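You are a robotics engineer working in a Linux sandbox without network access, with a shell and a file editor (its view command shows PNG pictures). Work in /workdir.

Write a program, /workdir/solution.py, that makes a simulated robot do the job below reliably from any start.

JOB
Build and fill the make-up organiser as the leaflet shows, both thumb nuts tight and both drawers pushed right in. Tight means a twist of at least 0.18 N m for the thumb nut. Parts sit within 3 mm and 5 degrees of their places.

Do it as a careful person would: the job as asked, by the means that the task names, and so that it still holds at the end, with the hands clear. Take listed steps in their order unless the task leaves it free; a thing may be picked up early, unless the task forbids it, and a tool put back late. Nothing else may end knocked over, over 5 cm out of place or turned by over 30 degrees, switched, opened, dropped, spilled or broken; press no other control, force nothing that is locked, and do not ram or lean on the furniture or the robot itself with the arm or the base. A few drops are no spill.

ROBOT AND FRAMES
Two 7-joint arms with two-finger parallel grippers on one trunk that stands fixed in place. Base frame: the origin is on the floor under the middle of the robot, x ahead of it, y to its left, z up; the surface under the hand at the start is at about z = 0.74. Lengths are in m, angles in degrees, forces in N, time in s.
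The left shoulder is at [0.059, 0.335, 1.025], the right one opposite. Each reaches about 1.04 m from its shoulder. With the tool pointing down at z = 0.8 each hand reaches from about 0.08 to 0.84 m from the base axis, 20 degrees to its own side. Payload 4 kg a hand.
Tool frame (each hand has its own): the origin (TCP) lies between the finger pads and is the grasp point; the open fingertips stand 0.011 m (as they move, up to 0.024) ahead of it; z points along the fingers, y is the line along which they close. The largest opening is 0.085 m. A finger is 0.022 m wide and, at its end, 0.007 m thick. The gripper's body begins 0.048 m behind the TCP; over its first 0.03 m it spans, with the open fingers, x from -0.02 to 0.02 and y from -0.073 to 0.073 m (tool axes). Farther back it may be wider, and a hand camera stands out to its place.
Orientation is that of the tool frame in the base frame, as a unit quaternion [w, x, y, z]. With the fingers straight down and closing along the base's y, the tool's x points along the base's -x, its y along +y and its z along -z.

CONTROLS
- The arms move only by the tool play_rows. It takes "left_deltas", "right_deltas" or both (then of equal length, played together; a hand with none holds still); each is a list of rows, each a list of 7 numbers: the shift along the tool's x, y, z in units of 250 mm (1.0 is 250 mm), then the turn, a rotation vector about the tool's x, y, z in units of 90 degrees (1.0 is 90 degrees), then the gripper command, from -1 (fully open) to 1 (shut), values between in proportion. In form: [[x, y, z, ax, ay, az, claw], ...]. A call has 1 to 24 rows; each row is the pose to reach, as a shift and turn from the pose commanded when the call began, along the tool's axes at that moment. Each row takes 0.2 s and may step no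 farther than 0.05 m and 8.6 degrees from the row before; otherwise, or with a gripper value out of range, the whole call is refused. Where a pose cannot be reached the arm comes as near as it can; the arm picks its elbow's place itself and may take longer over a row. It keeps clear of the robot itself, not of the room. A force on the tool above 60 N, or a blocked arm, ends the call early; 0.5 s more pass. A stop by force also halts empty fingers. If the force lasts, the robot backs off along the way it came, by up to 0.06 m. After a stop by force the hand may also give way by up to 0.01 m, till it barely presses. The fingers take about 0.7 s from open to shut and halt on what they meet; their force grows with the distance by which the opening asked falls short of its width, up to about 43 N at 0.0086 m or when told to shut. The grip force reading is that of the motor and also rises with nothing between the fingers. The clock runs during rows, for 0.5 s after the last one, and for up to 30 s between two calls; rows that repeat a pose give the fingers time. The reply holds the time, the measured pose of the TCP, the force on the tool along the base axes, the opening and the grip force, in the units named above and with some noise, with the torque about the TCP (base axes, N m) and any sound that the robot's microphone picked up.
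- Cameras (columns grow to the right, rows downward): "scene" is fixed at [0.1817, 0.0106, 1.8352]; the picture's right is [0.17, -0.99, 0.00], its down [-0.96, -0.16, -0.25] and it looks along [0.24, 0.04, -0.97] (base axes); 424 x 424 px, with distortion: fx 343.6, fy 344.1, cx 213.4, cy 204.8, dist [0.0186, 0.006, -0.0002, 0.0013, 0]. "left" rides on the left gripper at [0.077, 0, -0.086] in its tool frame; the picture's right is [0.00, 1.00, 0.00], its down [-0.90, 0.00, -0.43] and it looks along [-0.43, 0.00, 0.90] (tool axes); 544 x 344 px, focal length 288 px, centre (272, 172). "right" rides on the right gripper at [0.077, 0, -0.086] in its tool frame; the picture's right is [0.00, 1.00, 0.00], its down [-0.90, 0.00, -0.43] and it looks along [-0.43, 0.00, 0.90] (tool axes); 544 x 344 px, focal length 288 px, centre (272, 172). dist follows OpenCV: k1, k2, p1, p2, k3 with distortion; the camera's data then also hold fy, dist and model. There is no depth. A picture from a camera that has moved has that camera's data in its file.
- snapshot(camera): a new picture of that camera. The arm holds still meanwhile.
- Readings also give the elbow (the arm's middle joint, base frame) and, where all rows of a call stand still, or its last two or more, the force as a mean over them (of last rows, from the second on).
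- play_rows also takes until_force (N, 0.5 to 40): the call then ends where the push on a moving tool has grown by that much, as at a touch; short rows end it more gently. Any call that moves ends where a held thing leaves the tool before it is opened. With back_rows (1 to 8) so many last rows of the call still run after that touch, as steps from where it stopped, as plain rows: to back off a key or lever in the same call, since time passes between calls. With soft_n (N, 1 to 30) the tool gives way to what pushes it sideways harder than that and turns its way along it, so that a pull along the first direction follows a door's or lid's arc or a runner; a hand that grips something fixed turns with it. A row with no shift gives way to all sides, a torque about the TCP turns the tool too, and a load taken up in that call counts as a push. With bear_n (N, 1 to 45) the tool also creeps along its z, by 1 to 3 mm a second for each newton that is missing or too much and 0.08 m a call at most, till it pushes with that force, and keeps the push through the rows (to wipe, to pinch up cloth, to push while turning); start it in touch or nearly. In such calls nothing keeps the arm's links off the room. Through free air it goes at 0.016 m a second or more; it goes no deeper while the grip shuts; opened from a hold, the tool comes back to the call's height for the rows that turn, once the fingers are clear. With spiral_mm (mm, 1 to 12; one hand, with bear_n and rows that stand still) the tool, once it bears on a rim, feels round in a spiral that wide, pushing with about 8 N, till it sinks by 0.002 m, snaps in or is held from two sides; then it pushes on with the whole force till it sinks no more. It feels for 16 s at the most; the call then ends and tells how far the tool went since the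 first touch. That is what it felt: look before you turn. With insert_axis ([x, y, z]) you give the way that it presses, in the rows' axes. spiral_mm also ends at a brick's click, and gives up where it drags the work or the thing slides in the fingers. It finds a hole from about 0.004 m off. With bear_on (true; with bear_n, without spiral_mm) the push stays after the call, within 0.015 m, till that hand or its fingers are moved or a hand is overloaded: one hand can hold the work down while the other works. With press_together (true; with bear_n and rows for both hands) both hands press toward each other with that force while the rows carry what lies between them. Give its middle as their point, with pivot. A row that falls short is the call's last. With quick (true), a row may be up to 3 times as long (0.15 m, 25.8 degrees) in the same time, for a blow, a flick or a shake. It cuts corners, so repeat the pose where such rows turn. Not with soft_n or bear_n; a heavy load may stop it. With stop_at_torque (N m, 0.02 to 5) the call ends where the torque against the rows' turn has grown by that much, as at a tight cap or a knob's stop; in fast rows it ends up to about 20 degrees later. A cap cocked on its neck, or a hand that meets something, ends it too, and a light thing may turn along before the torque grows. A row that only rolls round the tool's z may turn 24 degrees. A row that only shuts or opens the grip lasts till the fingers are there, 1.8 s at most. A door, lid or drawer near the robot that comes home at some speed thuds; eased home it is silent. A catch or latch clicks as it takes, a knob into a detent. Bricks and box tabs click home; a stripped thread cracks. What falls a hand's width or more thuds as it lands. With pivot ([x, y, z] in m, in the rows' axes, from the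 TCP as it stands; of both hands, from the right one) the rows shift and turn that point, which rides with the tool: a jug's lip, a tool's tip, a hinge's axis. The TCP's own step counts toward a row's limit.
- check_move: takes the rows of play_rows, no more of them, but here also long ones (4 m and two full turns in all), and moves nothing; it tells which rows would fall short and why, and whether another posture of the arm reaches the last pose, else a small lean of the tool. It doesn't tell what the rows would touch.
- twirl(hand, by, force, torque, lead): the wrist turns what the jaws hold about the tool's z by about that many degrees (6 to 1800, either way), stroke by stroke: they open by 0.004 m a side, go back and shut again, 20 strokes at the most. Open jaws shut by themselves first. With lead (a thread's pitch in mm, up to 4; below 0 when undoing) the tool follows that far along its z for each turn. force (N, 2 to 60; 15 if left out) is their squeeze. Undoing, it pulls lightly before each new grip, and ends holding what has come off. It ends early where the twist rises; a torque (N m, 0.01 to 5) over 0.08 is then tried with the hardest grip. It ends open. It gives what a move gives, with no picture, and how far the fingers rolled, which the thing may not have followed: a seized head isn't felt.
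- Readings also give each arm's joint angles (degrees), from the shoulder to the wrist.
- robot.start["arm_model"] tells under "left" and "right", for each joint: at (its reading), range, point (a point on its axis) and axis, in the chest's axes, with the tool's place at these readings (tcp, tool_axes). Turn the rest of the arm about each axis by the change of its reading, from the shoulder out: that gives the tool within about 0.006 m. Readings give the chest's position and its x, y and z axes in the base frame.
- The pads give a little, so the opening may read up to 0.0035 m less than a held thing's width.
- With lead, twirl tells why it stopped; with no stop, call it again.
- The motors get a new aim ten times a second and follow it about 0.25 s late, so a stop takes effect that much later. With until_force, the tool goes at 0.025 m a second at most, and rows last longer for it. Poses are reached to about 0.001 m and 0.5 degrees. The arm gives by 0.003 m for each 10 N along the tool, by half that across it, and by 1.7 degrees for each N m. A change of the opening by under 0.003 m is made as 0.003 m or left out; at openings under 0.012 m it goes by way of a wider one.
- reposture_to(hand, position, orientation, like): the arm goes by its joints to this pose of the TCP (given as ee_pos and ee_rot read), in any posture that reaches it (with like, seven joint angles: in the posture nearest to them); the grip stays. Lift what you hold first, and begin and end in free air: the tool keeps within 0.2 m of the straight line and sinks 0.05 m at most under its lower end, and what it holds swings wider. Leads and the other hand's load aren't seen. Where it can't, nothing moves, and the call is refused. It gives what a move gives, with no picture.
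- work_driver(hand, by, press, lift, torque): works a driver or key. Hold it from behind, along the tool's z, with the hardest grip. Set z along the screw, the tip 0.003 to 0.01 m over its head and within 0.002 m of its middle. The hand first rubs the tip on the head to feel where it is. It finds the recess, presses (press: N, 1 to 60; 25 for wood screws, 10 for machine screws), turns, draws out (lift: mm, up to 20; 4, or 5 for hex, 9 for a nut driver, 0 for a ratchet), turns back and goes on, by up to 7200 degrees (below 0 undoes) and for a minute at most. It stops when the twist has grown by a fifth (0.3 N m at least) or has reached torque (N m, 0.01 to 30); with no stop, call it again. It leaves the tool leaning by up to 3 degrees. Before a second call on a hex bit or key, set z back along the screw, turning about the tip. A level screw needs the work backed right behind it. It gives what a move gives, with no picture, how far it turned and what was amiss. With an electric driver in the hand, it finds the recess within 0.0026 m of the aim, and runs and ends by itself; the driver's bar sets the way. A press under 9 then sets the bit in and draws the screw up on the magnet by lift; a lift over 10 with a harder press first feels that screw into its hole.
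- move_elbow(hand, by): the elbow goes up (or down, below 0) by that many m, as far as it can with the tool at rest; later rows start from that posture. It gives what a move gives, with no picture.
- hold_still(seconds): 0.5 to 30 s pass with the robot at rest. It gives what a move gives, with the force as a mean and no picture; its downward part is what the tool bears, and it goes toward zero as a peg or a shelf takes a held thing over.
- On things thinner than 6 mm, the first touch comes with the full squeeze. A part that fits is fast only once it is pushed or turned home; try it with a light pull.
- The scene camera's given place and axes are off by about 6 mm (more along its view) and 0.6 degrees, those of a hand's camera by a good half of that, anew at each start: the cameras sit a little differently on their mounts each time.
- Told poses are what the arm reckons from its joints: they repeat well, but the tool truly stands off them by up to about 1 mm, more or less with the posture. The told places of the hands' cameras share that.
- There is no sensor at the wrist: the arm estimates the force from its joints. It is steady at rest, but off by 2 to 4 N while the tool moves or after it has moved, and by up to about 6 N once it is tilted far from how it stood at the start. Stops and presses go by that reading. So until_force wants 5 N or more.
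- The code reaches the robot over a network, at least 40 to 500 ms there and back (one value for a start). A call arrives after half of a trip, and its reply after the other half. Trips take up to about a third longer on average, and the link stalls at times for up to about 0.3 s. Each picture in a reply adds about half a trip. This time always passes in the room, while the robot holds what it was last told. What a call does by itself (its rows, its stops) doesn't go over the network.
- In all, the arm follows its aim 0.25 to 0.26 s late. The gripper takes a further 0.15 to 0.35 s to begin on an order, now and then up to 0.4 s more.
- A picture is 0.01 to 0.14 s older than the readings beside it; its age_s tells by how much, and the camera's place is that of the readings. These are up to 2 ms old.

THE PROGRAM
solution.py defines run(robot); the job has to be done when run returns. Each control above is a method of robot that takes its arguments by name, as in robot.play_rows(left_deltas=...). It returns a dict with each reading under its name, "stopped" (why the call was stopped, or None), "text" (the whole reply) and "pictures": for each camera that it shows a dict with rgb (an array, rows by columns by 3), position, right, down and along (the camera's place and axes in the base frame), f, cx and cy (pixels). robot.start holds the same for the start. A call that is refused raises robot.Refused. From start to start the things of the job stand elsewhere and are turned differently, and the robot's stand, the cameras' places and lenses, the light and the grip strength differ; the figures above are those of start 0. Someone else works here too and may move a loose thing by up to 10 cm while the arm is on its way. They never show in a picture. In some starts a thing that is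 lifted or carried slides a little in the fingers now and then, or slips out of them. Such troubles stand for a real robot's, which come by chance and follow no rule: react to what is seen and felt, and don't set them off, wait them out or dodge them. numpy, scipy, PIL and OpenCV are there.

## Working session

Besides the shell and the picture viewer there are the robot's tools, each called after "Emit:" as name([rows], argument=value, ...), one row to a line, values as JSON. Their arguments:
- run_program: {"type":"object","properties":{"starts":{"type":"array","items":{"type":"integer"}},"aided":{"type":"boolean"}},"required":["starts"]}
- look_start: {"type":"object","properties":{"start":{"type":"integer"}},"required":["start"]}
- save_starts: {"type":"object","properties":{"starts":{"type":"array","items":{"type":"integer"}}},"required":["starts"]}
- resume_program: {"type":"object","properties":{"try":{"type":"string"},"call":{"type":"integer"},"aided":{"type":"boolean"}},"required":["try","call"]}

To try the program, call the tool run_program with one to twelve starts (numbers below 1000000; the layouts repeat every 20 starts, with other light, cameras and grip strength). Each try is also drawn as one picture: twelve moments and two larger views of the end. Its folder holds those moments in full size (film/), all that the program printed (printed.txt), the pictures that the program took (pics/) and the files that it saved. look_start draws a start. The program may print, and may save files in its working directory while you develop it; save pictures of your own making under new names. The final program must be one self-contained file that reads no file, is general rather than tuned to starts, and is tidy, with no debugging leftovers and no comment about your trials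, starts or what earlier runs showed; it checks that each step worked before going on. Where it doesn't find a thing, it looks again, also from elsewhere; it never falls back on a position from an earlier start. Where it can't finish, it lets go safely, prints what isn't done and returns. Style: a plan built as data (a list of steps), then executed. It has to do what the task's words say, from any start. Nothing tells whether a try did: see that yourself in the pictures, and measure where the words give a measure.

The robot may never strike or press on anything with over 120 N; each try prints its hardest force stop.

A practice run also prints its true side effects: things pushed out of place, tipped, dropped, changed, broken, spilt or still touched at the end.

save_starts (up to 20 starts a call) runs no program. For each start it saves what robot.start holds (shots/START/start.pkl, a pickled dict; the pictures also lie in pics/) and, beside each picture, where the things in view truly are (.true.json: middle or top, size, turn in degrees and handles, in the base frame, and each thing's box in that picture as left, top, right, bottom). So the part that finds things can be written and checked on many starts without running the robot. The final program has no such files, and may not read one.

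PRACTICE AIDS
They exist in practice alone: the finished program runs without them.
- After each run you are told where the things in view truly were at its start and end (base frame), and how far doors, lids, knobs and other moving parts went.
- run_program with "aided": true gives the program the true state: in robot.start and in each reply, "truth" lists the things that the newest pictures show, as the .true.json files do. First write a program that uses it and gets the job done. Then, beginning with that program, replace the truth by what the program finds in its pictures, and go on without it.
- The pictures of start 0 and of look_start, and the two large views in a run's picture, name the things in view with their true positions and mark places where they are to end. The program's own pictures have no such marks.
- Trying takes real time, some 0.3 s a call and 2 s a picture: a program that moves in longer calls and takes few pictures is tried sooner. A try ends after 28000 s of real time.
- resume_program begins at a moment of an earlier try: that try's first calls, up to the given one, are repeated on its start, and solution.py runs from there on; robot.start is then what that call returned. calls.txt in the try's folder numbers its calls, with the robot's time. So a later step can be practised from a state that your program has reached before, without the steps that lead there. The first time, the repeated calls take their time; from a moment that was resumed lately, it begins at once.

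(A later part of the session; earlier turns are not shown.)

```bash
cd /workdir && cat src/j_job.py
```

```text
# ---------------------------------------------------------------- getting about and looking

RACKED = {"wall": spread(0.7, 1, 0.2, 0.1, 1, 0.3), "mirror": spread(1, 0.7, 0.2, 1, 0.1, 0.2),
          "divider": spread(1, 0.7, 0.2, 1, 0.1, 0.2)}


def overhead(x, y):
    """The tool pose from which the camera looks straight down on a place of the table."""
    return frame((x, y, TABLE + 0.48), rot("z", -90) @ rot("x", 180)) @ inv(CAMERA_MOUNT)


def within_reach(places):
    return (places[:, 0] > 0.17) & (np.hypot(places[:, 0] - 0.06, np.abs(places[:, 1]) - 0.33) < 0.84)


def facing_robot(places):
    return (np.abs(places[:, 0] - 0.7) < 0.27) & (np.abs(places[:, 1]) < 0.6) & (np.sin(places[:, 2]) < -0.6)


class Bench:
    """The robot at its table: what it knows of the things, and how it gets about among them."""

    def __init__(self, robot):
        self.rig = Rig(robot)
        self.arms = self.rig.arms
        self.things = []
        self.doubted, self.strays, self.missing = [], [], []
        self.planner = Planner(robot.start, self.things)
        self.base = None

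    def load(self, hand):
        return next((thing for thing in self.things if thing.holder == hand), None)

    def riders(self, holder):
        return [thing for thing in self.things if thing.holder is holder and thing.kind in FRAME_PARTS]

    def doubt(self, thing):
        if thing not in self.doubted:
            log("   doubt", thing.kind, thing.colour)  #dbg
            self.doubted.append(thing)

    def lose(self, thing):
        """Count a part as lying about, to be looked for and fetched anew."""
        thing.holder, thing.pose = None, thing.placed(self.rig.tools())
        self.strays.append(thing)
        self.doubt(thing)

    def look(self, *hands):
        """New views; loose things that are missing from them are noted."""
        views = self.rig.look(*hands)
        for thing in self.things:
            if thing.holder is None and thing.kind in STANDERS and any(seems_gone(thing, view, self.things) for view in views):
                self.doubt(thing)
        return views

    def try_travel(self, hand, goal, effort=0):
        """Take a hand to a pose if there is a free way, planning anew where the arm falls short."""
        arm, other, model = self.arms[hand], other_hand(hand), self.planner.arms[hand]
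        for _ in range(3):
            rows = self.planner.route(hand, arm.aimed(), model.sign * arm.reading("joint angles")[6], goal,
                                      round(max(arm.gap(), 0) / MM), self.load(hand),
                                      (self.arms[other].pose(), self.load(other)), effort=effort)
            if rows is None:
                return False
            arrived = arm.follow(rows)
            if np.linalg.norm(model.bones(model.solve(arm.told()[None]))[0] - arm.reading("elbow")) > 0.1:
                arm.raise_elbow()
            if arrived:
                return True
        return False

    def travel(self, hand, goal):
        """Take a hand to a pose; the other one steps aside if it is in the way."""
        self.unwind(hand)
        if not self.try_travel(hand, goal, 60):
            self.park(other_hand(hand))
            if not self.try_travel(hand, goal, 500):
                raise Trouble(f"there is no free way for the {hand} hand")

    def parking(self, hand):
        return overhead(0.42, 0.58 * self.planner.arms[hand].sign)

    def park(self, hand):
        arm, parking = self.arms[hand], self.parking(hand)
        there = apart(arm.aimed(), parking)[0] < 0.02 or self.try_travel(hand, parking, 300)
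        if not there and (self.load(hand) or arm.pose()[2, 3] < TABLE + 0.27):
            raise Trouble(f"the {hand} hand finds no way aside")
        if not there or arm.wound_up():
            self.swing_to_parking(hand)

    def swing_to_parking(self, hand):
        model, parking = self.planner.arms[hand], self.parking(hand)
        self.arms[hand].swing(parking, model.as_read(model.solve(parking[None])[0]))

    def unwind(self, hand):
        if self.arms[hand].wound_up():
            log("   unwind", hand, self.arms[hand].reading("joint angles"))  #dbg
            with suppress(Trouble):
                self.park(hand)

    def make_room(self, hand, tools):
        """Park the other hand if it is too near to these poses."""
        other = other_hand(hand)
        if self.planner.arm_clearance(hand, np.array(tools), self.load(hand), (self.arms[other].pose(), None)).min() < 0.06:
            self.park(other)

    def stand_at_best(self, hand, tools, merits):
        """Take a hand to the best of these poses that it can get to. Tells whether there was one."""
        if not len(tools):
            return False
        self.unwind(hand)
        model = self.planner.arms[hand]
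        joints, now = model.solve(tools), model.solve(self.arms[hand].aimed()[None])
        costs = np.abs(joints - now).max(1) / 900 + 0.2 * np.exp(-model.room(joints) / 15) - merits
        return any(self.try_travel(hand, tools[index]) for index, in cheapest(costs, 8))

    def watch(self, hand, thing, poses, others=()):
        """Put a hand's camera where it sees much of a thing at these poses, clear of the other arm at `others`."""
        other = other_hand(hand)
        points = thing.shape.points[::max(len(thing.shape.points) // 40, 1)]
        points = np.vstack([apply(pose, points) for pose in poses])
        normal = poses[0][:3, (thing.shape.high - thing.shape.low).argmin()]
        others = [(tool, self.load(other)) for tool in [self.arms[other].pose(), *others]]
        nearest = 0.15 + 0.7 * thing.shape.radius
        tools = self.planner.viewpoints(hand, points.mean(0), nearest + np.array([0, 0.07, 0.15, 0.25]), (25, 45, 62), others)
        blockers = [(shape, pose, 0) for shape, pose in self.planner.obstacles(thing)]
        blockers += [(gripper_shape(30), tool, 0) for tool, _ in others[:2]]
        shown, merits = {}, []
        for camera in tools @ CAMERA_MOUNT:
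            eye, local = camera[:3, 3], apply(inv(camera), points)
            key = tuple(eye.round(3))
            if key not in shown:
                shown[key] = ~hidden(points, eye, blockers)
            across, down = local[:, :2].T / local[:, 2]
            framed = (np.abs(across) < 0.9) & (down > -0.55) & (down < 0.2)
            facing = 0.5 + 0.5 * abs(camera[:3, 2] @ normal) if thing.kind in FRAME_PARTS else 1
            merits.append((shown[key] & framed).mean() * facing * (nearest / local[:, 2].mean()) ** 0.7)
        self.arms[hand].jaws(OPENING)
        return self.stand_at_best(hand, tools, np.array(merits))

    def look_around(self, hand, place, distances, tilts, count):
        """Views of a place from several sides, with the camera turned another way each time."""
        other, views = other_hand(hand), []
        self.arms[hand].jaws(OPENING)
        tools = self.planner.viewpoints(hand, place, distances, tilts, [(self.arms[other].pose(), self.load(other))])
        for _ in range(count):
            merits = -0.3 * tools[:, 2, 2]
            for view in views:
                taken = view.tools[hand]
                merits += 0.5 * np.exp(-tools[:, :3, 0] @ taken[:3, 0] / 3) - np.exp(
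                    -np.linalg.norm((tools - taken) @ CAMERA_MOUNT[:, 3], axis=1) / 0.15)
            if self.stand_at_best(hand, tools, merits):
                views += self.rig.look(hand)
        return views

    def overview(self):
        """Views of the whole table."""
        views = []
        for hand, outer, inner in (("left", 0.48, 0.12), ("right", -0.40, -0.08)):
            if self.load(hand):
                continue
            self.arms[hand].jaws(OPENING)
            for x, y in ((0.62, outer), (0.37, outer), (0.37, inner), (0.62, inner)):
                if self.try_travel(hand, overhead(x, y)):
                    views += self.rig.look(hand)
            for target, heading in (((0.62, inner), (1, 0)), ((0.55, outer * 0.85), (0.5, np.sign(outer)))):
                tools = self.planner.viewpoints(hand, np.r_[target, TABLE], (0.5, 0.56), (30, 40))
                if self.stand_at_best(hand, tools, 3 * (tools @ CAMERA_MOUNT)[:, :2, 2] @ unit(np.array(heading))):
                    views += self.rig.look(hand)
            self.park(hand)
        return views

    def survey(self, stock):
        """Look the table over, find all things and calibrate the cameras."""
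        unknown = Thing("unknown", shift(z=TABLE))
        self.things.append(unknown)
        for hand, arm in self.arms.items():
            arm.go(shift(z=max(1.13 - arm.aimed()[2, 3], 0)) @ arm.aimed())
            self.swing_to_parking(hand)
        views = self.overview()
        self.things.remove(unknown)
        self.take_stock(stock, views)
        for hand in HANDS:
            end = 0.07 * np.sign(self.base.pose[1, 0]) * self.planner.arms[hand].sign
            views += self.look_around(hand, apply(self.base.pose, (end, 0, 0)), (0.22,), (15, 30), 3)
            self.park(hand)
        fit({thing: STANDING for thing in self.things if thing.holder is None and len(thing.shape.points)}, views,
            self.things, (3, 2, 1.5), calibrate=True)
        self.planner.area = cv2.convexHull(np.array([thing.placed()[:2, 3] for thing in self.things], np.float32))
        log("mounts", [md(inv(CAMERA_MOUNT) @ m) for m in self.rig.mounts.values()])  #dbg
        for t in self.things: log("  ", t.kind, t.colour, md(t.placed()))  #dbg

    def take_stock(self, stock, views):
        for kind, colour, riders in stock:
            thing, rest = Thing(kind, np.eye(4), colour), rests_of(kind)[0]
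            riders = [Thing(name, at(*place), holder=thing) for name, place in riders]
            rating, share = locate(thing, riders, [rest], views, self.things, facing_robot if kind == "leaflet" else within_reach)
            log("found", kind, colour, np.round((rating, share), 2))  #dbg
            if kind in STANDERS and (rating < 0.2 or share < 0.55):
                self.doubt(thing)
            self.things += [thing] + riders
            if kind == "base":
                self.base = thing
            if kind == "deck":
                fit({self.base: STANDING, thing: STANDING}, views, self.things, (6, 4, 2.5, 1.5), calibrate=True)
                self.things.append(Thing("deck rest", thing.pose @ inv(rest)))

    def refind(self, thing):
        """Look again for a thing: around where it was, then all over the table. Gives the views, if they show it."""
        last, riders = thing.pose, self.riders(thing)
        middle = apply(last, thing.shape.middle)
        free = [hand for hand in (HANDS if middle[1] > 0 else HANDS[::-1]) if not self.load(hand)]
        with suppress(Trouble):
            self.park(other_hand(free[0]))
        distance = 0.28 + thing.shape.radius
        views = self.look_around(free[0], np.r_[middle[:2], TABLE], (distance, distance + 0.08), (10, 30), 3)
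        known = [other for other in self.things if other not in self.doubted + riders and other.holder not in HANDS]
        for radius in (0.3, np.inf):
            if radius > 1:
                views += self.overview()
            if views and relocate(thing, riders, last, views, known, lambda places: (
                    within_reach(places) & (np.linalg.norm(places[:, :2] - middle[:2], axis=1) < radius))):
                log("   refind", thing.kind, md(thing.pose), "moved", md(inv(last) @ thing.pose))  #dbg
                return views
            thing.pose = last
        return []

    def settle_doubts(self):
        """Find the things that are in doubt. A part that can't be found is left out till it is needed."""
        while self.doubted:
            thing = self.doubted[0]
            views = self.refind(thing)
            if thing is self.base and not views:
                raise Trouble("the base is nowhere to be seen")
            self.doubted.pop(0)
            if thing.kind in PARTS and not views:
                log("!! missing", thing.kind)  #dbg
                self.things.remove(thing)
                self.missing.append(thing)
            for rider in self.riders(thing) if thing is not self.base else []:
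                if not views or best_fit(rider, [rider.pose], RACKED[rider.kind], views, self.things) < 0.45:
                    self.lose(rider)
        self.planner.ignored = []


# ---------------------------------------------------------------- handling parts

IN_HAND = spread(1, 0.3, 1, 0.2, 1, 0.2)
SLIPPED = spread(4, 0.3, 4, 0.4, 8, 0.4)


class Hold(NamedTuple):
    """How a hand holds its part: the grip, and the part's pose between the pads."""
    grip: Grip
    pose: np.ndarray


def held_as(pose, grip):
    """The hold nearest to a pose in the hand; the pads leave a part free only in their own plane."""
    return Hold(grip, from_vector(to_vector(pose @ grip.pose) * (1, 0, 1, 0, 1, 0)) @ inv(grip.pose))


class Handling(Bench):
    """Picking parts up, keeping track of them in the hand, passing them on and putting them down."""

    def __init__(self, robot):
        super().__init__(robot)
        self.holds, self.origins = {}, {}

    def refit(self, thing, views, freedom):
        """Fit a part that is about to be gripped to new views."""
        rack = thing.holder
        before = thing.placed()  #dbg
        saved = {member: member.pose for member in (thing, rack or thing)}
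        if rack:
            share = fit({thing: RACKED[thing.kind], rack: SLID}, views, self.things, (4, 3, 2, 1.5), riders=self.riders(rack))[thing]
        else:
            share = best_fit(thing, nearby(thing.pose), freedom, views, self.things)
        log("   refit", thing.kind, round(share, 2), md(inv(before) @ thing.placed()))  #dbg
        if share < 0.5:
            for member, pose in saved.items():
                member.pose = pose
            self.doubt(rack or thing)
            raise Trouble(f"the {thing.kind} isn't where it was")

    def pinching(self, hand, grip):
        """Whether the shut fingers have something of this grip's width between them."""
        return max(grip.width - 4, 1.2) < self.arms[hand].gap() / MM < grip.width + 3

    def has_lost(self, hand):
        return self.load(hand) is not None and not self.pinching(hand, self.holds[hand].grip)

    def grasp(self, hand, thing, grip, freedom=SLID):
        """Close a hand on a part; if that fails, the hand draws back."""
        arm = self.arms[hand]
        arm.jaws(grip.opening * MM)
        self.travel(hand, thing.placed() @ grip.pose @ shift(z=-BACK))
        self.refit(thing, self.look(hand), freedom)
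        if any(np.linalg.norm((other.placed() - thing.placed())[:2, 3]) < 0.25 for other in self.doubted if other is not thing):
            raise Trouble(f"something near the {thing.kind} was moved")
        start = thing.placed() @ grip.pose @ shift(z=0.006 - BACK)
        arm.go(start)
        try:
            if arm.feel(thing.placed() @ grip.pose, 8, 0.005):
                raise Trouble(f"the fingers met something on their way to the {thing.kind}")
            self.refit(thing, self.look(hand), freedom)
            arm.jaws(0)
            log("   grasp", hand, thing.kind, "err", md(inv(arm.pose()) @ thing.placed() @ grip.pose), "gap", arm.gap(), grip.width, md(grip.pose))  #dbg
            if not self.pinching(hand, grip):
                raise Trouble(f"the fingers didn't close on the {thing.kind}")
        except Trouble:
            arm.jaws(grip.opening * MM)
            arm.go(start, 0.015)
            self.planner.failed_grips.append((thing, grip))
            self.doubt(thing.holder or thing)
            raise
        self.holds[hand] = held_as(inv(arm.pose()) @ thing.placed(), grip)
        thing.holder, thing.pose = hand, self.holds[hand].pose
        if thing in self.doubted:
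            self.doubted.remove(thing)

    def pick(self, hand, thing, grip):
        self.make_room(hand, [thing.placed() @ grip.pose @ shift(z=-back) for back in (0, BACK)])
        self.grasp(hand, thing, grip)
        if thing.kind in STANDERS or thing not in self.origins:
            self.origins[thing] = thing.placed(self.rig.tools())
        self.arms[hand].go(moved(self.arms[hand].aimed(), LIFT[-1]), 0.015)
        self.measure(hand, self.look(hand))

    def measure(self, hand, views, over_base=False):
        """Fit what a hand holds to new views; where its edges have gone, it has slid and is searched for."""
        thing, hold = self.load(hand), self.holds[hand]
        if self.has_lost(hand):
            raise Trouble(f"the {thing.kind} has left the fingers")
        if not in_sight(thing, views, self.things):
            log("   not in sight", thing.kind)  #dbg
            return
        freedom = {thing: IN_HAND, self.base: SLID} if over_base else {thing: IN_HAND}
        riders = self.riders(self.base) if over_base else ()

        def settle(candidate):
            share = fit(freedom, views, self.things, (4, 3, 2, 1.5), priors={thing: candidate.pose}, riders=riders)[thing]
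            risen = max(-(thing.pose @ hold.grip.pose)[2, 3] / MM - 1.5, 0)
            return share - 0.03 * min(risen, 5), candidate, thing.pose, self.base.pose

        best, pad = settle(hold), shift(z=0.012)
        jumped = thing.kind in FRAME_PARTS and np.linalg.norm((to_vector(thing.pose @ inv(hold.pose)) / IN_HAND)[::2]) > 2.2
        for enough, margin, shifts, turns in ((1, -0.01, (-3, 0, 3), range(-6, 7, 1)),
                                              (0.82, 0.08, (-4, 0, 4), range(-12, 13, 3)),
                                              (0.6, 0.08, (-10, -4, 2, 8), range(-60, 61, 8)))[not jumped:]:
            if best[0] > enough:
                break
            starts = [pad @ at(x, 0, z + 3) @ turn("y", angle) @ inv(pad) @ hold.pose
                      for x, z, angle in product(shifts, shifts, turns)]
            starts.sort(key=lambda start: -edge_share(thing, start, views, self.things, 4))
            best_fit(thing, [best[2] if margin < 0 else inv(hold.grip.pose)] + starts[:8], SLIPPED, views, self.things, (5, 3.5, 2.5, 1.5))
            slid = held_as(thing.pose, hold.grip)
            thing.pose = slid.pose
            found = settle(slid)
            log("   slide?" if found[0] > best[0] + margin else "   no slide", round(best[0], 2), round(found[0], 2), md(thing.pose @ inv(best[2])))  #dbg
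            if found[0] > best[0] + margin:
                best = found
        share, self.holds[hand], thing.pose, self.base.pose = best
        log("   measure", thing.kind, len(views), round(share, 2), "held", md(thing.pose @ hold.grip.pose), self.arms[hand].gap())  #dbg
        if share < 0.4:
            raise Trouble(f"the {thing.kind} isn't in the hand as it was")

    def release(self, hand, holder=None):
        arm, thing = self.arms[hand], self.load(hand)
        pose = arm.pose() @ thing.pose
        arm.jaws(self.holds[hand].grip.opening * MM)
        thing.holder, thing.pose = holder, inv(holder.pose) @ pose if holder else pose
        arm.go(arm.aimed() @ shift(z=-BACK), 0.015)

    def hand_over(self, hand, meeting):
        thing, giver, taker = self.load(hand), self.arms[hand], other_hand(hand)
        self.park(taker)
        self.travel(hand, meeting.pose @ inv(thing.pose))
        self.measure(hand, self.look(hand))
        held = thing.pose
        thing.holder, thing.pose = None, giver.pose() @ held
        try:
            self.grasp(taker, thing, meeting.grip, spread(2, 2, 2, 0.7, 0.7, 0.7))
        except Trouble:
            thing.holder, thing.pose = hand, held
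            self.doubted[:] = [other for other in self.doubted if other is not thing]
            raise
        giver.jaws(self.holds[hand].grip.opening * MM)
        giver.go(giver.aimed() @ shift(z=-BACK), 0.015)
        self.park(hand)
        self.measure(taker, self.look(taker))

    def set_down(self, hand, berth):
        arm, thing = self.arms[hand], self.load(hand)
        self.make_room(hand, [berth.pose @ inv(thing.pose)])
        self.travel(hand, moved(berth.pose, LIFT[-1]) @ inv(thing.pose))
        for reach in (2, 4, 6):
            self.measure(hand, self.look(hand))
            arm.go(moved(berth.pose, 0.024 * UP) @ inv(thing.pose))
            arm.feel(moved(berth.pose, -0.001 * UP) @ inv(thing.pose))
            if (arm.pose() @ thing.pose - berth.pose)[2, 3] > 0.003:
                arm.bear(-UP, 6, spiral_mm=reach)
            if (arm.pose() @ thing.pose - berth.pose)[2, 3] < 0.006 or thing.kind in STANDERS:
                break
        self.release(hand)
        thing.pose = berth.pose

    def recover(self):
        """After a mishap, note what has left the hands; it will be looked for below where it was lost."""
        for hand, arm in self.arms.items():
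            if self.load(hand):
                self.rig.call("hold_still", seconds=1)
            if self.has_lost(hand):
                self.planner.ignored = [self.load(hand)]
                self.lose(self.load(hand))
                with suppress(Trouble):
                    arm.go(arm.aimed() @ shift(z=-0.03), 0.015)
```

```bash
cd /workdir && cat src/h_plan.py src/g_grips.py
```

```text
# ---------------------------------------------------------------- planning moves

ROOMY = 0.025
BACK = 0.05
LIFT = np.array([0 * UP, 0.03 * UP])
TRUNK = Shape([[(-300, 150), (-450, 450), (0, 1150)]])
TABLE_TOP = Shape([[(0, 1500), (-1500, 1500), (-700, 0)]])


class Berth(NamedTuple):
    """A pose for a part, and the shifts that lead from there out into free air."""
    pose: np.ndarray
    way: np.ndarray

    def shifts(self):
        return np.vstack([self.way[:1]] + [np.linspace(a, b, 3)[1:] for a, b in zip(self.way, self.way[1:])])


class Meeting(NamedTuple):
    """A pose in the air at which the other hand takes a part over, and its grip."""
    pose: np.ndarray
    grip: Grip


@lru_cache(None)
def limb_shape(length):
    return Shape([[span(0, 100), span(0, 100), (-length / MM - 30, 50)]])


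def other_hand(hand):
    return HANDS[1 - HANDS.index(hand)]


def cheapest(costs, count):
    """The indices of the least finite costs."""
    order = np.argsort(costs, axis=None, kind="stable")[:count]
    return [np.unravel_index(index, costs.shape) for index in order if np.isfinite(costs.flat[index])]


class Planner:
    """Tells which poses and ways are free, from the things known and the arms' build."""

    def __init__(self, start, things):
        self.things = things
        self.arms = {hand: Kinematics(start, hand) for hand in HANDS}
        self.ignored, self.failed_grips = [], []
        self.area = None

    def obstacles(self, moving=None):
        return [(thing.shape, thing.placed()) for thing in self.things
                if thing.holder not in HANDS and thing is not moving and thing not in self.ignored]

    def clearance(self, shape, poses, obstacles):
        gaps = np.full(len(poses), 0.04)
        for other, pose in obstacles + [(TABLE_TOP, shift(z=TABLE)), (TRUNK, np.eye(4))]:
            gaps = np.minimum(gaps, separation(shape, poses, other, pose))
        return gaps

    def room(self, hand, tools):
        """The least room of the joints (degrees) at each of the poses, whatever the stack's shape."""
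        arm = self.arms[hand]
        return arm.room(arm.solve(tools.reshape(-1, 4, 4))).reshape(tools.shape[:-2])

    def limbs(self, hand, tools):
        """The forearm's and the upper arm's shapes and poses."""
        arm = self.arms[hand]
        elbows, wrists = arm.bones(arm.solve(tools))
        limbs = []
        for start, end, length in ((elbows, wrists, arm.fore), (arm.shoulder, elbows, arm.upper)):
            along = unit(end - start)
            across = unit(np.cross(along, (0.01, 0.02, 1)))
            poses = np.tile(np.eye(4), (len(tools), 1, 1))
            poses[:, :3, :3], poses[:, :3, 3] = np.stack([across, np.cross(along, across), along], 2), end
            limbs.append((limb_shape(length), poses))
        return limbs

    def hand_clearance(self, hand, tools, opening, obstacles):
        """How far the gripper and the forearm stay from everything at each of these poses."""
        gaps = self.clearance(gripper_shape(opening), tools, obstacles)
        forearm, poses = self.limbs(hand, tools)[0]
        for other, pose in obstacles:
            gaps = np.minimum(gaps, separation(forearm, poses, other, pose))
        return gaps

    def arm_clearance(self, hand, tools, load, other):
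        """How far an arm and its load stay from the other arm, which is given as (tool pose, load)."""
        def bodies(name, poses, held):
            return (self.limbs(name, poses) + [(gripper_shape(60), poses)]
                    + ([(held.shape, poses @ held.pose)] if held else []))
        theirs = bodies(other_hand(hand), other[0][None], other[1])
        return np.min([separation(shape, poses, their, pose[0], 0.1)
                       for shape, poses in bodies(hand, tools, load) for their, pose in theirs], 0)

    def is_blocked(self, thing, berth):
        """Whether another loose part lies in a thing's way to its berth."""
        poses = np.array([moved(berth.pose, step) for step in berth.shifts()])
        return any(separation(thing.shape, poses, other.shape, other.pose).min() < 0 for other in self.things
                   if other.holder is None and other.kind in PARTS and other not in [thing] + self.ignored)

    def rate(self, hand, thing, grips, berth):
        """The cost of each grip on a part that comes to a berth or leaves it; inf where it can't be done."""
        tools = berth.pose @ np.array([grip.pose for grip in grips])
        carried = np.stack([moved(tools, step) for step in berth.shifts()], 1)
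        emptied = np.stack([carried[:, 0] @ shift(z=-back) for back in (0, BACK / 2, BACK)], 1)
        room = self.room(hand, np.concatenate([carried, emptied], 1)).min(1)
        gaps, obstacles = np.where((room > 0) & (tools[:, 2, 2] < -0.25), 0.04, -1), self.obstacles(thing)
        for stack, sizes in ((emptied, [grip.opening for grip in grips]), (carried, [grip.width for grip in grips])):
            for size in set(sizes):
                some = (gaps > 0.0012) & (np.array(sizes) == size)
                if some.any():
                    least = self.hand_clearance(hand, stack[some].reshape(-1, 4, 4), size, obstacles)
                    gaps[some] = np.minimum(gaps[some], least.reshape(some.sum(), -1).min(1))
        costs = (np.array([grip.cost for grip in grips]) / 2 + 3 * (1 + tools[:, 2, 2]) - 1.5 * self.arms[hand].sign * tools[:, 1, 3]
                 + 1.5 * np.exp(-np.maximum(room, 0) / 10) + np.exp(-np.maximum(gaps, 0) / 0.004))
        for failed in [berth.pose @ grip.pose for other, grip in self.failed_grips if other is thing]:
            costs += np.linalg.norm((tools - failed)[:, :3] @ (0, 0, -0.06, 1), axis=1) < 0.018
        return np.where(gaps > 0.0012, costs, np.inf)

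    def rate_seatings(self, hand, thing, grips, berth):
        """Costs by symmetry of the part (rows) and grip (columns). A nut is turned, so the tool must stand upright on it."""
        turned = [grip._replace(pose=symmetry @ grip.pose) for symmetry in symmetries(thing.kind) for grip in grips]
        costs = self.rate(hand, thing, turned, berth).reshape(-1, len(grips))
        askew = [thing.kind == "nut" and grip.pose[2, 2] > -0.985 for grip in grips]
        return np.where(np.logical_or(askew, self.is_blocked(thing, berth)), np.inf, costs)

    def route(self, hand, start, spin, goal, opening, load=None, other=None, moving=None, effort=0):
        """Rows that lead from one tool pose to another through free air, or None.

        The hand leaves and arrives along straight lines; between those its joints move evenly.
        Where that finds no roomy way, up to `effort` ways that bulge out at random are tried.
        """
        arm, obstacles = self.arms[hand], self.obstacles(moving)

        def clearance(tools):
            gaps = self.hand_clearance(hand, tools, opening, obstacles)
            if load:
                gaps = np.minimum(gaps, self.clearance(load.shape, tools @ load.pose, obstacles))
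            if other:
                gaps = np.minimum(gaps, self.arm_clearance(hand, tools, load, other) * 0.5)
            return gaps

        def lowness(pose):
            """A cost for crossing the table so low that a thing that was moved meanwhile could be in the way."""
            lowest = apply(pose @ load.pose, load.shape.corners)[:, 2].min() if load else np.inf
            crossing = np.linalg.norm((goal - start)[:2, 3]) > 0.1
            return 0.2 * (crossing and min(lowest, pose[2, 3] - 0.025) < TABLE + 0.105)

        def exits(pose):
            inward = unit((arm.shoulder - pose[:3, 3]) * (1, 1, 0))
            least = min(clearance(pose[None])[0] - 0.0005, 0.008)
            found = [(lowness(pose), np.zeros((0, 4, 4)), pose)] if least >= 0.008 else []
            back, slant = -pose[:3, 2], unit(UP + inward)
            for first, second in ((UP, UP), (back, UP), (UP, slant), (unit(2 * UP + inward),) * 2, (back, slant),
                                  (unit(UP + 2 * inward), slant), (back, back)):
                line = moved([pose] * 11, np.cumsum([0.02 * first] * 3 + [0.03 * second] * 8, 0))
                gaps, room = clearance(line), arm.room(arm.solve(line) * (1, 1, 1, 1, 1, 0))
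                good = np.cumprod((gaps >= least) & (room > -3))
                found += [(0.03 * index + 0.001 * len(found) + lowness(line[index]), line[:index + 1], line[index])
                          for index in (1, 2, 4, 6, 8, 10) if good[index] and gaps[index] > 0.012]
            return found

        pairs = sorted(product(exits(start), exits(goal)), key=lambda pair: pair[0][0] + pair[1][0])
        random, best = np.random.default_rng(0), (0.008, None)
        courses = [(pair, np.zeros(6)) for pair in pairs[:6] + pairs[6::max(len(pairs) // 30, 1)] + pairs[-3:]]
        courses += [(pairs[random.integers(len(pairs))], random.normal(0, (10, 8, 8, 15, 10, 30)) * index / effort * 2)
                    for index in range(effort if pairs else 0)]
        for ((_, out, first), (_, back, last)), bulge in courses:
            ends = arm.solve(np.array([first, last]))
            ends[0, 5] = spin + wrap(ends[0, 5] - spin)

            def joints(shares):
                return ends[0] + np.outer(shares, ends[1] - ends[0]) + np.outer(np.sin(np.pi * shares), bulge)

            if bulge.any() and best[0] > 0.016:
                break
            if arm.room(joints(np.linspace(0, 1, 9))).min() < min(arm.room(ends).min() - 1, 5):
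                continue
            fine = arm.forward(joints(np.linspace(0, 1, 40)))
            steps = np.maximum(np.linalg.norm(np.diff(fine[:, :3, 3], axis=0), axis=1) / 0.04,
                               Rotation.from_matrix((inv(fine[:-1]) @ fine[1:])[:, :3, :3]).magnitude() / np.radians(7.2))
            travel = np.r_[0, np.cumsum(steps)]
            shares = np.interp(np.linspace(0, travel[-1], 2 * int(travel[-1]) + 3), travel, np.linspace(0, 1, 40))
            middle = arm.forward(joints(shares))
            gaps = clearance(middle)
            away = np.linalg.norm(middle[:, None, :3, 3] - middle[[0, -1], :3, 3], axis=2)
            least = (gaps + np.maximum(ROOMY + 0.002 - gaps[[0, -1]] - 0.3 * away, 0).max(1)).min()
            if least > best[0] and gaps.min() > 0.006:
                best = (least, np.concatenate([out, middle[2::2], back[-2::-1], [goal]]))
            if best[0] >= ROOMY:
                break
        return best[1]

    def can_carry(self, hand, thing, grip, start, goal):
        """Whether a part can be carried from one pose to another in this grip."""
        start, goal = start @ grip.pose, goal @ grip.pose
        spin = self.arms[hand].solve(start[None])[0, 5]
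        return self.route(hand, start, spin, goal, grip.width, Thing(thing.kind, inv(grip.pose)), moving=thing) is not None

    def twist(self, hand, starts, goals):
        """A cost for how far the wrist has to spin between tool poses."""
        spins = [self.arms[hand].solve(poses.reshape(-1, 4, 4))[:, 5].reshape(poses.shape[:-2]) for poses in (starts, goals)]
        return np.abs(spins[1] - spins[0]) / 250

    def seating(self, hand, thing, grip, start, berth):
        """The berth, turned so that a part held in this grip can be brought there from `start`, or None."""
        goals = berth.pose @ np.array(symmetries(thing.kind))
        costs = self.rate_seatings(hand, thing, [grip], berth)[:, 0] + self.twist(hand, start @ grip.pose, goals @ grip.pose)
        for index, in cheapest(costs, 3):
            if self.can_carry(hand, thing, grip, start, moved(goals[index], berth.way[-1])):
                return Berth(goals[index], berth.way)
        return None

    def good_grips(self, hand, thing, berth, count):
        grips = grips_of(thing.kind)
        return [grips[index] for index, in cheapest(self.rate_seatings(hand, thing, grips, berth).min(0), count)]

    def spot(self, hand, thing, grip, start, takers, shunned=None):
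        """A free berth on the table for a held part, from which one of the takers (hand, grip) can fetch it."""
        grid = np.array(list(product(np.arange(0.2, 0.8, 0.025), np.arange(-0.6, 0.6, 0.025))))
        grid = grid[[cv2.pointPolygonTest(self.area, (x, y), True) > thing.shape.radius / 2 for x, y in grid]]
        if shunned is not None:
            grid = grid[np.linalg.norm(grid[:, None] - shunned[:, :2], axis=2).min(1) > 0.16]
        poses = np.array([flat(x, y, TABLE, yaw) for x, y in grid for yaw in range(0, 360, 30)]).reshape(-1, 4, 4)
        gaps = np.min([separation(thing.shape, poses, *pair) for pair in self.obstacles(thing)], 0)
        poses, gaps = poses[gaps > 0.012], np.minimum(gaps[gaps > 0.012], 0.04)
        if not len(poses) or not takers:
            return None
        rooms = np.array([self.room(name, poses @ other.pose) for name, other in takers])
        rooms = np.minimum(np.minimum(rooms, self.room(hand, poses @ grip.pose)), 25)
        costs = -rooms / 25 - gaps / 0.03 + np.linalg.norm(poses[:, :3, 3] - start[:3, 3], axis=1)
        costs = np.where(rooms > 3, costs + 0.05 * np.arange(len(takers))[:, None], np.inf)
        for index, in cheapest(costs.min(0), 60):
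            berth, (name, other) = Berth(poses[index], LIFT), takers[costs[:, index].argmin()]
            if (np.isfinite(self.rate(hand, thing, [grip], berth) + self.rate(name, thing, [other], berth))[0]
                    and self.can_carry(hand, thing, grip, start, moved(berth.pose, LIFT[-1]))):
                return berth
        return None

    def meeting(self, hand, thing, grip, start, offered):
        """A meeting at which the other hand takes a held part over in one of the offered grips, or None."""
        taker, obstacles = other_hand(hand), self.obstacles(thing)
        turns = np.concatenate([euler("zx", *np.array(list(product(range(0, 360, 15), (0, 90, -90)))).T),
                                Rotation.random(200, random_state=0).as_matrix()])
        poses = np.array([frame(place, rotation) for rotation in turns
                          for place in product((0.38, 0.48), (-0.1, 0, 0.1), (1.0, 1.08))]) @ shift(*-thing.shape.middle)
        poses = poses[np.min([self.room(hand, poses @ grip.pose @ shift(z=-back)) for back in (0, BACK)], 0) > 5]
        backs = np.array([shift(z=-back) for back in (0, BACK / 2, BACK)])
        apart_by = np.array([min(separation(gripper_shape(other.opening), other.pose @ backs, gripper_shape(grip.opening),
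                                            grip.pose @ back).min() for back in backs) for other in offered])
        costs = np.where(apart_by > 0.012, 0.02 * np.arange(len(offered)) - 50 * np.minimum(apart_by, 0.04), np.inf)
        for index, in cheapest(costs, 6) if len(poses) else []:
            given, taken = poses @ grip.pose, poses @ offered[index].pose
            rooms = np.minimum(self.room(hand, given), self.room(taker, taken[:, None] @ backs).min(1))
            costs = np.where(rooms > 5, given[:, 2, 2] + taken[:, 2, 2] - np.minimum(rooms, 25) / 25, np.inf)
            for which, in cheapest(costs, 60):
                limbs = [self.limbs(name, tools[which][None]) for name, tools in ((hand, given), (taker, taken))]
                if (min(separation(*first, second[0], second[1][0], 0.1)[0] for first, second in product(*limbs)) > 0.06
                        and self.hand_clearance(taker, taken[which] @ backs, offered[index].opening, obstacles).min() > 0.03
                        and self.clearance(thing.shape, poses[which][None], obstacles)[0] > 0.03
                        and self.can_carry(hand, thing, grip, start, poses[which])):
                    return Meeting(poses[which], offered[index])
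        return None

    def detour(self, hand, thing, grip, start, offers):
        """Where a held part goes so as to change its grip for one of the offers (hand: grips), or None."""
        if thing.kind in STANDERS:
            berth = self.spot(hand, thing, grip, start, [(name, other) for name in HANDS for other in offers[name][:12]])
            if berth:
                return berth
        return self.meeting(hand, thing, grip, start, offers[other_hand(hand)]) if offers[other_hand(hand)] else None

    def offers(self, thing, berth):
        return {hand: self.good_grips(hand, thing, berth, 80) for hand in HANDS}

    def fetching(self, things, berth):
        """Which hand is to pick up which of the things, and in which grip, for it to get to the berth; or None."""
        grips, goals = grips_of(things[0].kind), berth.pose @ np.array(symmetries(things[0].kind))
        held = np.array([grip.pose for grip in grips])
        takes = np.array([[self.rate(hand, thing, grips, Berth(thing.placed(), LIFT)) for hand in HANDS] for thing in things])
        puts = np.array([self.rate_seatings(hand, things[0], grips, berth) for hand in HANDS])
        twists = np.array([[self.twist(hand, thing.placed() @ held, goals[:, None] @ held) for hand in HANDS] for thing in things])
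        for which, side, index in cheapest((takes[:, :, None] + puts + twists).min(2), 12):
            thing, hand = things[which], HANDS[side]
            if self.seating(hand, thing, grips[index], moved(thing.placed(), LIFT[-1]), berth):
                return hand, thing, grips[index]
        offers = self.offers(things[0], berth)
        for side in HANDS:
            if things[0].kind not in STANDERS and not offers[other_hand(side)]:
                takes[:, HANDS.index(side)] = np.inf
        candidates = cheapest(takes, 200)
        for which, side, index in candidates[:4] + candidates[4::5] if any(offers.values()) else []:
            thing, hand = things[which], HANDS[side]
            if self.detour(hand, thing, grips[index], moved(thing.placed(), LIFT[-1]), offers):
                return hand, thing, grips[index]
        return None

    def viewpoints(self, hand, target, distances, tilts, others=()):
        """Free tool poses from which the camera has the target a little above its picture's middle."""
        distance, tilt, azimuth, roll = np.array(list(product(distances, tilts, range(0, 360, 30), range(0, 360, 45)))).T
        cameras = np.tile(np.eye(4), (len(roll), 1, 1))
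        cameras[:, :3, :3] = euler("ZYZ", azimuth, 180 - tilt, roll)
        cameras[:, :3, 3] = target - distance[:, None] * cameras[:, :3, 2]
        tools = cameras @ turn("x", -8) @ inv(CAMERA_MOUNT)
        tools = tools[(self.room(hand, tools) > 10) & (tools[:, 2, 2] < -0.1)]
        if len(tools):
            tools = tools[self.hand_clearance(hand, tools, 85, self.obstacles()) > 0.03]
        for other in others:
            if len(tools):
                tools = tools[self.arm_clearance(hand, tools, None, other) > 0.06]
        return tools


# ---------------------------------------------------------------- ways to hold the parts

def box_gaps(boxes, poses, others):
    """The least gap between `boxes` at each of the poses and the boxes `others`; below 0 where they overlap."""
    own = poses[:, :3, :3].transpose(0, 2, 1)
    fixed = np.broadcast_to(np.eye(3), own.shape)
    axes = np.concatenate([fixed, own, np.cross(own[:, :, None], fixed[:, None]).reshape(-1, 9, 3)], 1)
    lengths = np.linalg.norm(axes, axis=2, keepdims=True)
    axes = np.where(lengths > 1e-3, axes / (lengths + 1e-9), axes[:, :1]).transpose(0, 2, 1).astype(np.float32)
    turned = own.astype(np.float32) @ axes
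    middles = boxes.mean(2) @ turned + poses[:, None, :3, 3] @ axes
    halves = np.ptp(boxes, axis=2) / 2 @ np.abs(turned)
    gaps = np.abs(middles[:, :, None] - (others.mean(2) @ axes)[:, None])
    gaps -= halves[:, :, None] + (np.ptp(others, axis=2) / 2 @ np.abs(axes))[:, None]
    return gaps.max(3).min((1, 2))


def separation(shape, poses, other, pose, enough=0.04):
    """How far a shape at each of the poses stays from another; exact only up to `enough`."""
    poses = inv(pose) @ poses
    gaps = np.linalg.norm(np.maximum(np.abs(poses[:, :3, :3] @ shape.middle + poses[:, :3, 3] - other.middle)
                                     - (other.high - other.middle), 0), axis=1) - shape.radius
    for boxes, others in ((shape.bounds, other.bounds), (shape.boxes, other.bounds), (shape.boxes, other.boxes)):
        near = gaps < enough
        if near.any():
            gaps[near] = box_gaps(boxes, poses[near], others)
    return gaps


class Grip(NamedTuple):
    """The tool's pose in a part's frame, the width held and the opening around it (mm), and how poor a hold it is."""
    pose: np.ndarray
    width: int
    opening: int
    cost: float


@lru_cache(None)
def grips_of(kind):
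    found = []
    for closing, width, opening, cost, leans, spots in pinches(kind):
        down = unit(closing * closing[2] - UP) if abs(closing[2]) < 0.99 else np.array([0, 1.0, 0])
        for lean in leans:
            along = Rotation.from_rotvec(np.radians(lean) * closing).apply(down)
            for side in (1, -1):
                axes = np.c_[np.cross(side * closing, along), side * closing, along]
                poses = np.array([frame(np.array(spot) * MM + along * (depth * MM - fingertip(width * MM)), axes)
                                  for spot, depth in spots])
                fitting = np.flatnonzero(separation(gripper_shape(opening), poses, SHAPES[kind], np.eye(4)) > 0.0012)
                found += [Grip(poses[index], width, opening, cost + 0.25 * index + blindness(SHAPES[kind], poses[index], width))
                          for index in fitting[:2]]
    return found


def blindness(shape, tool, width):
    """A cost for a grip in which the hand's own camera sees little of the part."""
    camera = tool @ CAMERA_MOUNT
    across, down, depth = apply(inv(camera), shape.points).T
    shown = (np.abs(across) < 0.9 * depth) & (np.abs(down) < 0.57 * depth)
    shown &= ~hidden(shape.points, camera[:3, 3], [(shape, np.eye(4), -0.0002), (gripper_shape(width, False), tool, 0.0008)])
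    levers = np.linalg.norm(shape.points - tool[:3, 3], axis=1)
    return 2 * np.exp(-levers[shown].sum() / levers.sum() / 0.06)


@lru_cache(None)
def pushes_of(kind):
    """Poses in which the shut fingers touch a drawer's knob from the front."""
    found = []
    for roll, pitch, spin in product((-40, -20, -10, 0, 10, 20, 40), (-16, -13, *range(-10, 61, 10)), (90, -90)):
        axes = rot("y", roll) @ rot("x", pitch) @ rot("z", spin) @ rot("y", 180)
        tip = np.array([0, -DRAWER[1] / 2 - KNOB_LENGTH, KNOB_Z]) * MM
        start = frame(tip + axes[:, 2] * (7 * MM * np.cos(np.radians(1.5 * pitch)) - fingertip(0)), axes)
        poses = moved([start] * 150, np.outer(np.arange(150), (0, -0.2 * MM, 0)))
        touching = np.flatnonzero(separation(gripper_shape(0), poses, SHAPES[kind], np.eye(4)) < 0)
        found.append(Grip(poses[touching[-1]], 0, 0, abs(roll) / 40 + abs(pitch) / 20))
    return found


def pinches(kind):
    """Closing direction, width, opening, cost and leans of each pinch, and spots with the fingertips' depth past them."""
    x, y, z = np.eye(3)
    upper, around = range(-60, 61, 10), range(-180, 180, 30)
    if kind == "wall":
        return [(x, 5, 20, 0, upper, [((0, 28, 58), 14), ((0, 28, 63), 11)]),
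                (x, 5, 20, 0.3, upper, [((0, 48, 58), 14)]), (x, 5, 20, 0.3, upper, [((0, 8, 58), 14)]),
                (x, 5, 20, 1, upper, [((0, -36, 28), 12)]),
                (z, 52, 66, 2, (-90, 90), [((0, -33, 18.8), 1)]), (z, 75, 85, 2, (-90, 90), [((0, 7, 37.5), 1)]),
                *((x, 5, 20, 2.5, around, [((0, *spot), 5)]) for spot in ((-48, 20), (50, 16), (0, 12)))]
    if kind in ("mirror", "divider"):
        middle = [(0, 160), (-25, 152), (25, 152)] if kind == "mirror" else [(0, 58)]
        rim = list(product((-108, -22, 22, 108), (12,))) + [(-130, 58), (130, 58)] + [(-43, 123), (43, 123)] * (kind == "mirror")
        return ([(y, 5, 20, 0, upper, [((along, 0, height), 15)]) for along, height in middle]
                + [(y, 5, 20, 3, around, [((along, 0, height), 5)]) for along, height in rim]
                + [(y, 5, 20, abs(along) / 100, upper, [((along, 0, 58), 14)]) for along in (-100, -86, -72, 72, 86, 100)]
                + [(z, 75, 85, 2 + abs(along) / 100, (0, 180), [((along, 0, 37.5), 1)]) for along in (-105, -72, -20, 20, 72, 105)])
    if kind == "deck":
        return ([(y, 57, 68, 0, range(-50, 51, 10), [((end, 0, 2.5), 9), ((end, 0, 2.5), 5)]) for end in (-160, 160)]
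                + [(y, 57, 72, 3, [0], [((along, 0, 2.5), 1)]) for along in (-155, -100, 0, 100, 155)])
    if kind == "nut":
        return ([(rot("z", yaw) @ x, 26, 42, 0, [0], [((0, 0, 6.5), 3.5)]) for yaw in range(0, 180, 15)]
                + [(rot("z", yaw) @ x, 26, 42, 2, [-20, 20], [((0, 0, 9), 2.5)]) for yaw in range(0, 180, 30)])
    if kind == "drawer":
        knob = [((0, out, KNOB_Z), depth) for out, depth in ((-38, 8), (-40, 8), (-42, 8), (-44, 7), (-46, 6), (-49, 5))]
        return ([(rot("y", roll) @ x, 15, 32, abs(roll) / 60, range(-75, 76, 15), knob) for roll in range(-45, 46, 15)]
                + [(x, 15, 32, 2, (150, 180, 210), knob)]
                + [(y, 3, 18, 1.5, upper, [((0, 27.7, 27), 10)])]
                + [(x, 3, 16, 1.5, upper, [((side, -12.5, 28), 10), ((side, -9, 28), 10), ((side, 0, 27), 10)])
                   for side in (-38.2, 38.2)])
    if kind == "cup":
        return ([(y, 36, 50, abs(along) / 60, upper, [((along, 0, 88), 10), ((along, 0, 91), 7)]) for along in (-18, 0, 18)]
                + [(x, 3, 16, 1, upper, [((side, 0, 88), 10), ((side, 0, 92), 7)]) for side in (-37.7, 37.7)]
                + [(x, 78, 85, 1.5, upper, [((0, 0, 88), 10), ((0, 0, 91), 7)])])
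    return ([(closing, 18, 32, 0, upper, [((0, 0, 74), 10), ((0, 0, 75), 7)]) for closing in (x, y)]
            + [(closing, 18, 32, 1, (-90, -72, -60, 60, 72, 90), [((0, 0, height), 1.5)]) for closing in (x, y) for height in (70, 25)])


def symmetries(kind):
    """The turns that leave a part as it was."""
    count = {"divider": 2, "deck": 2, "cup": 2, "lipstick": 4, "nut": 24}.get(kind, 1)
    return [turn("z", 360 * index / count) for index in range(count)]
```

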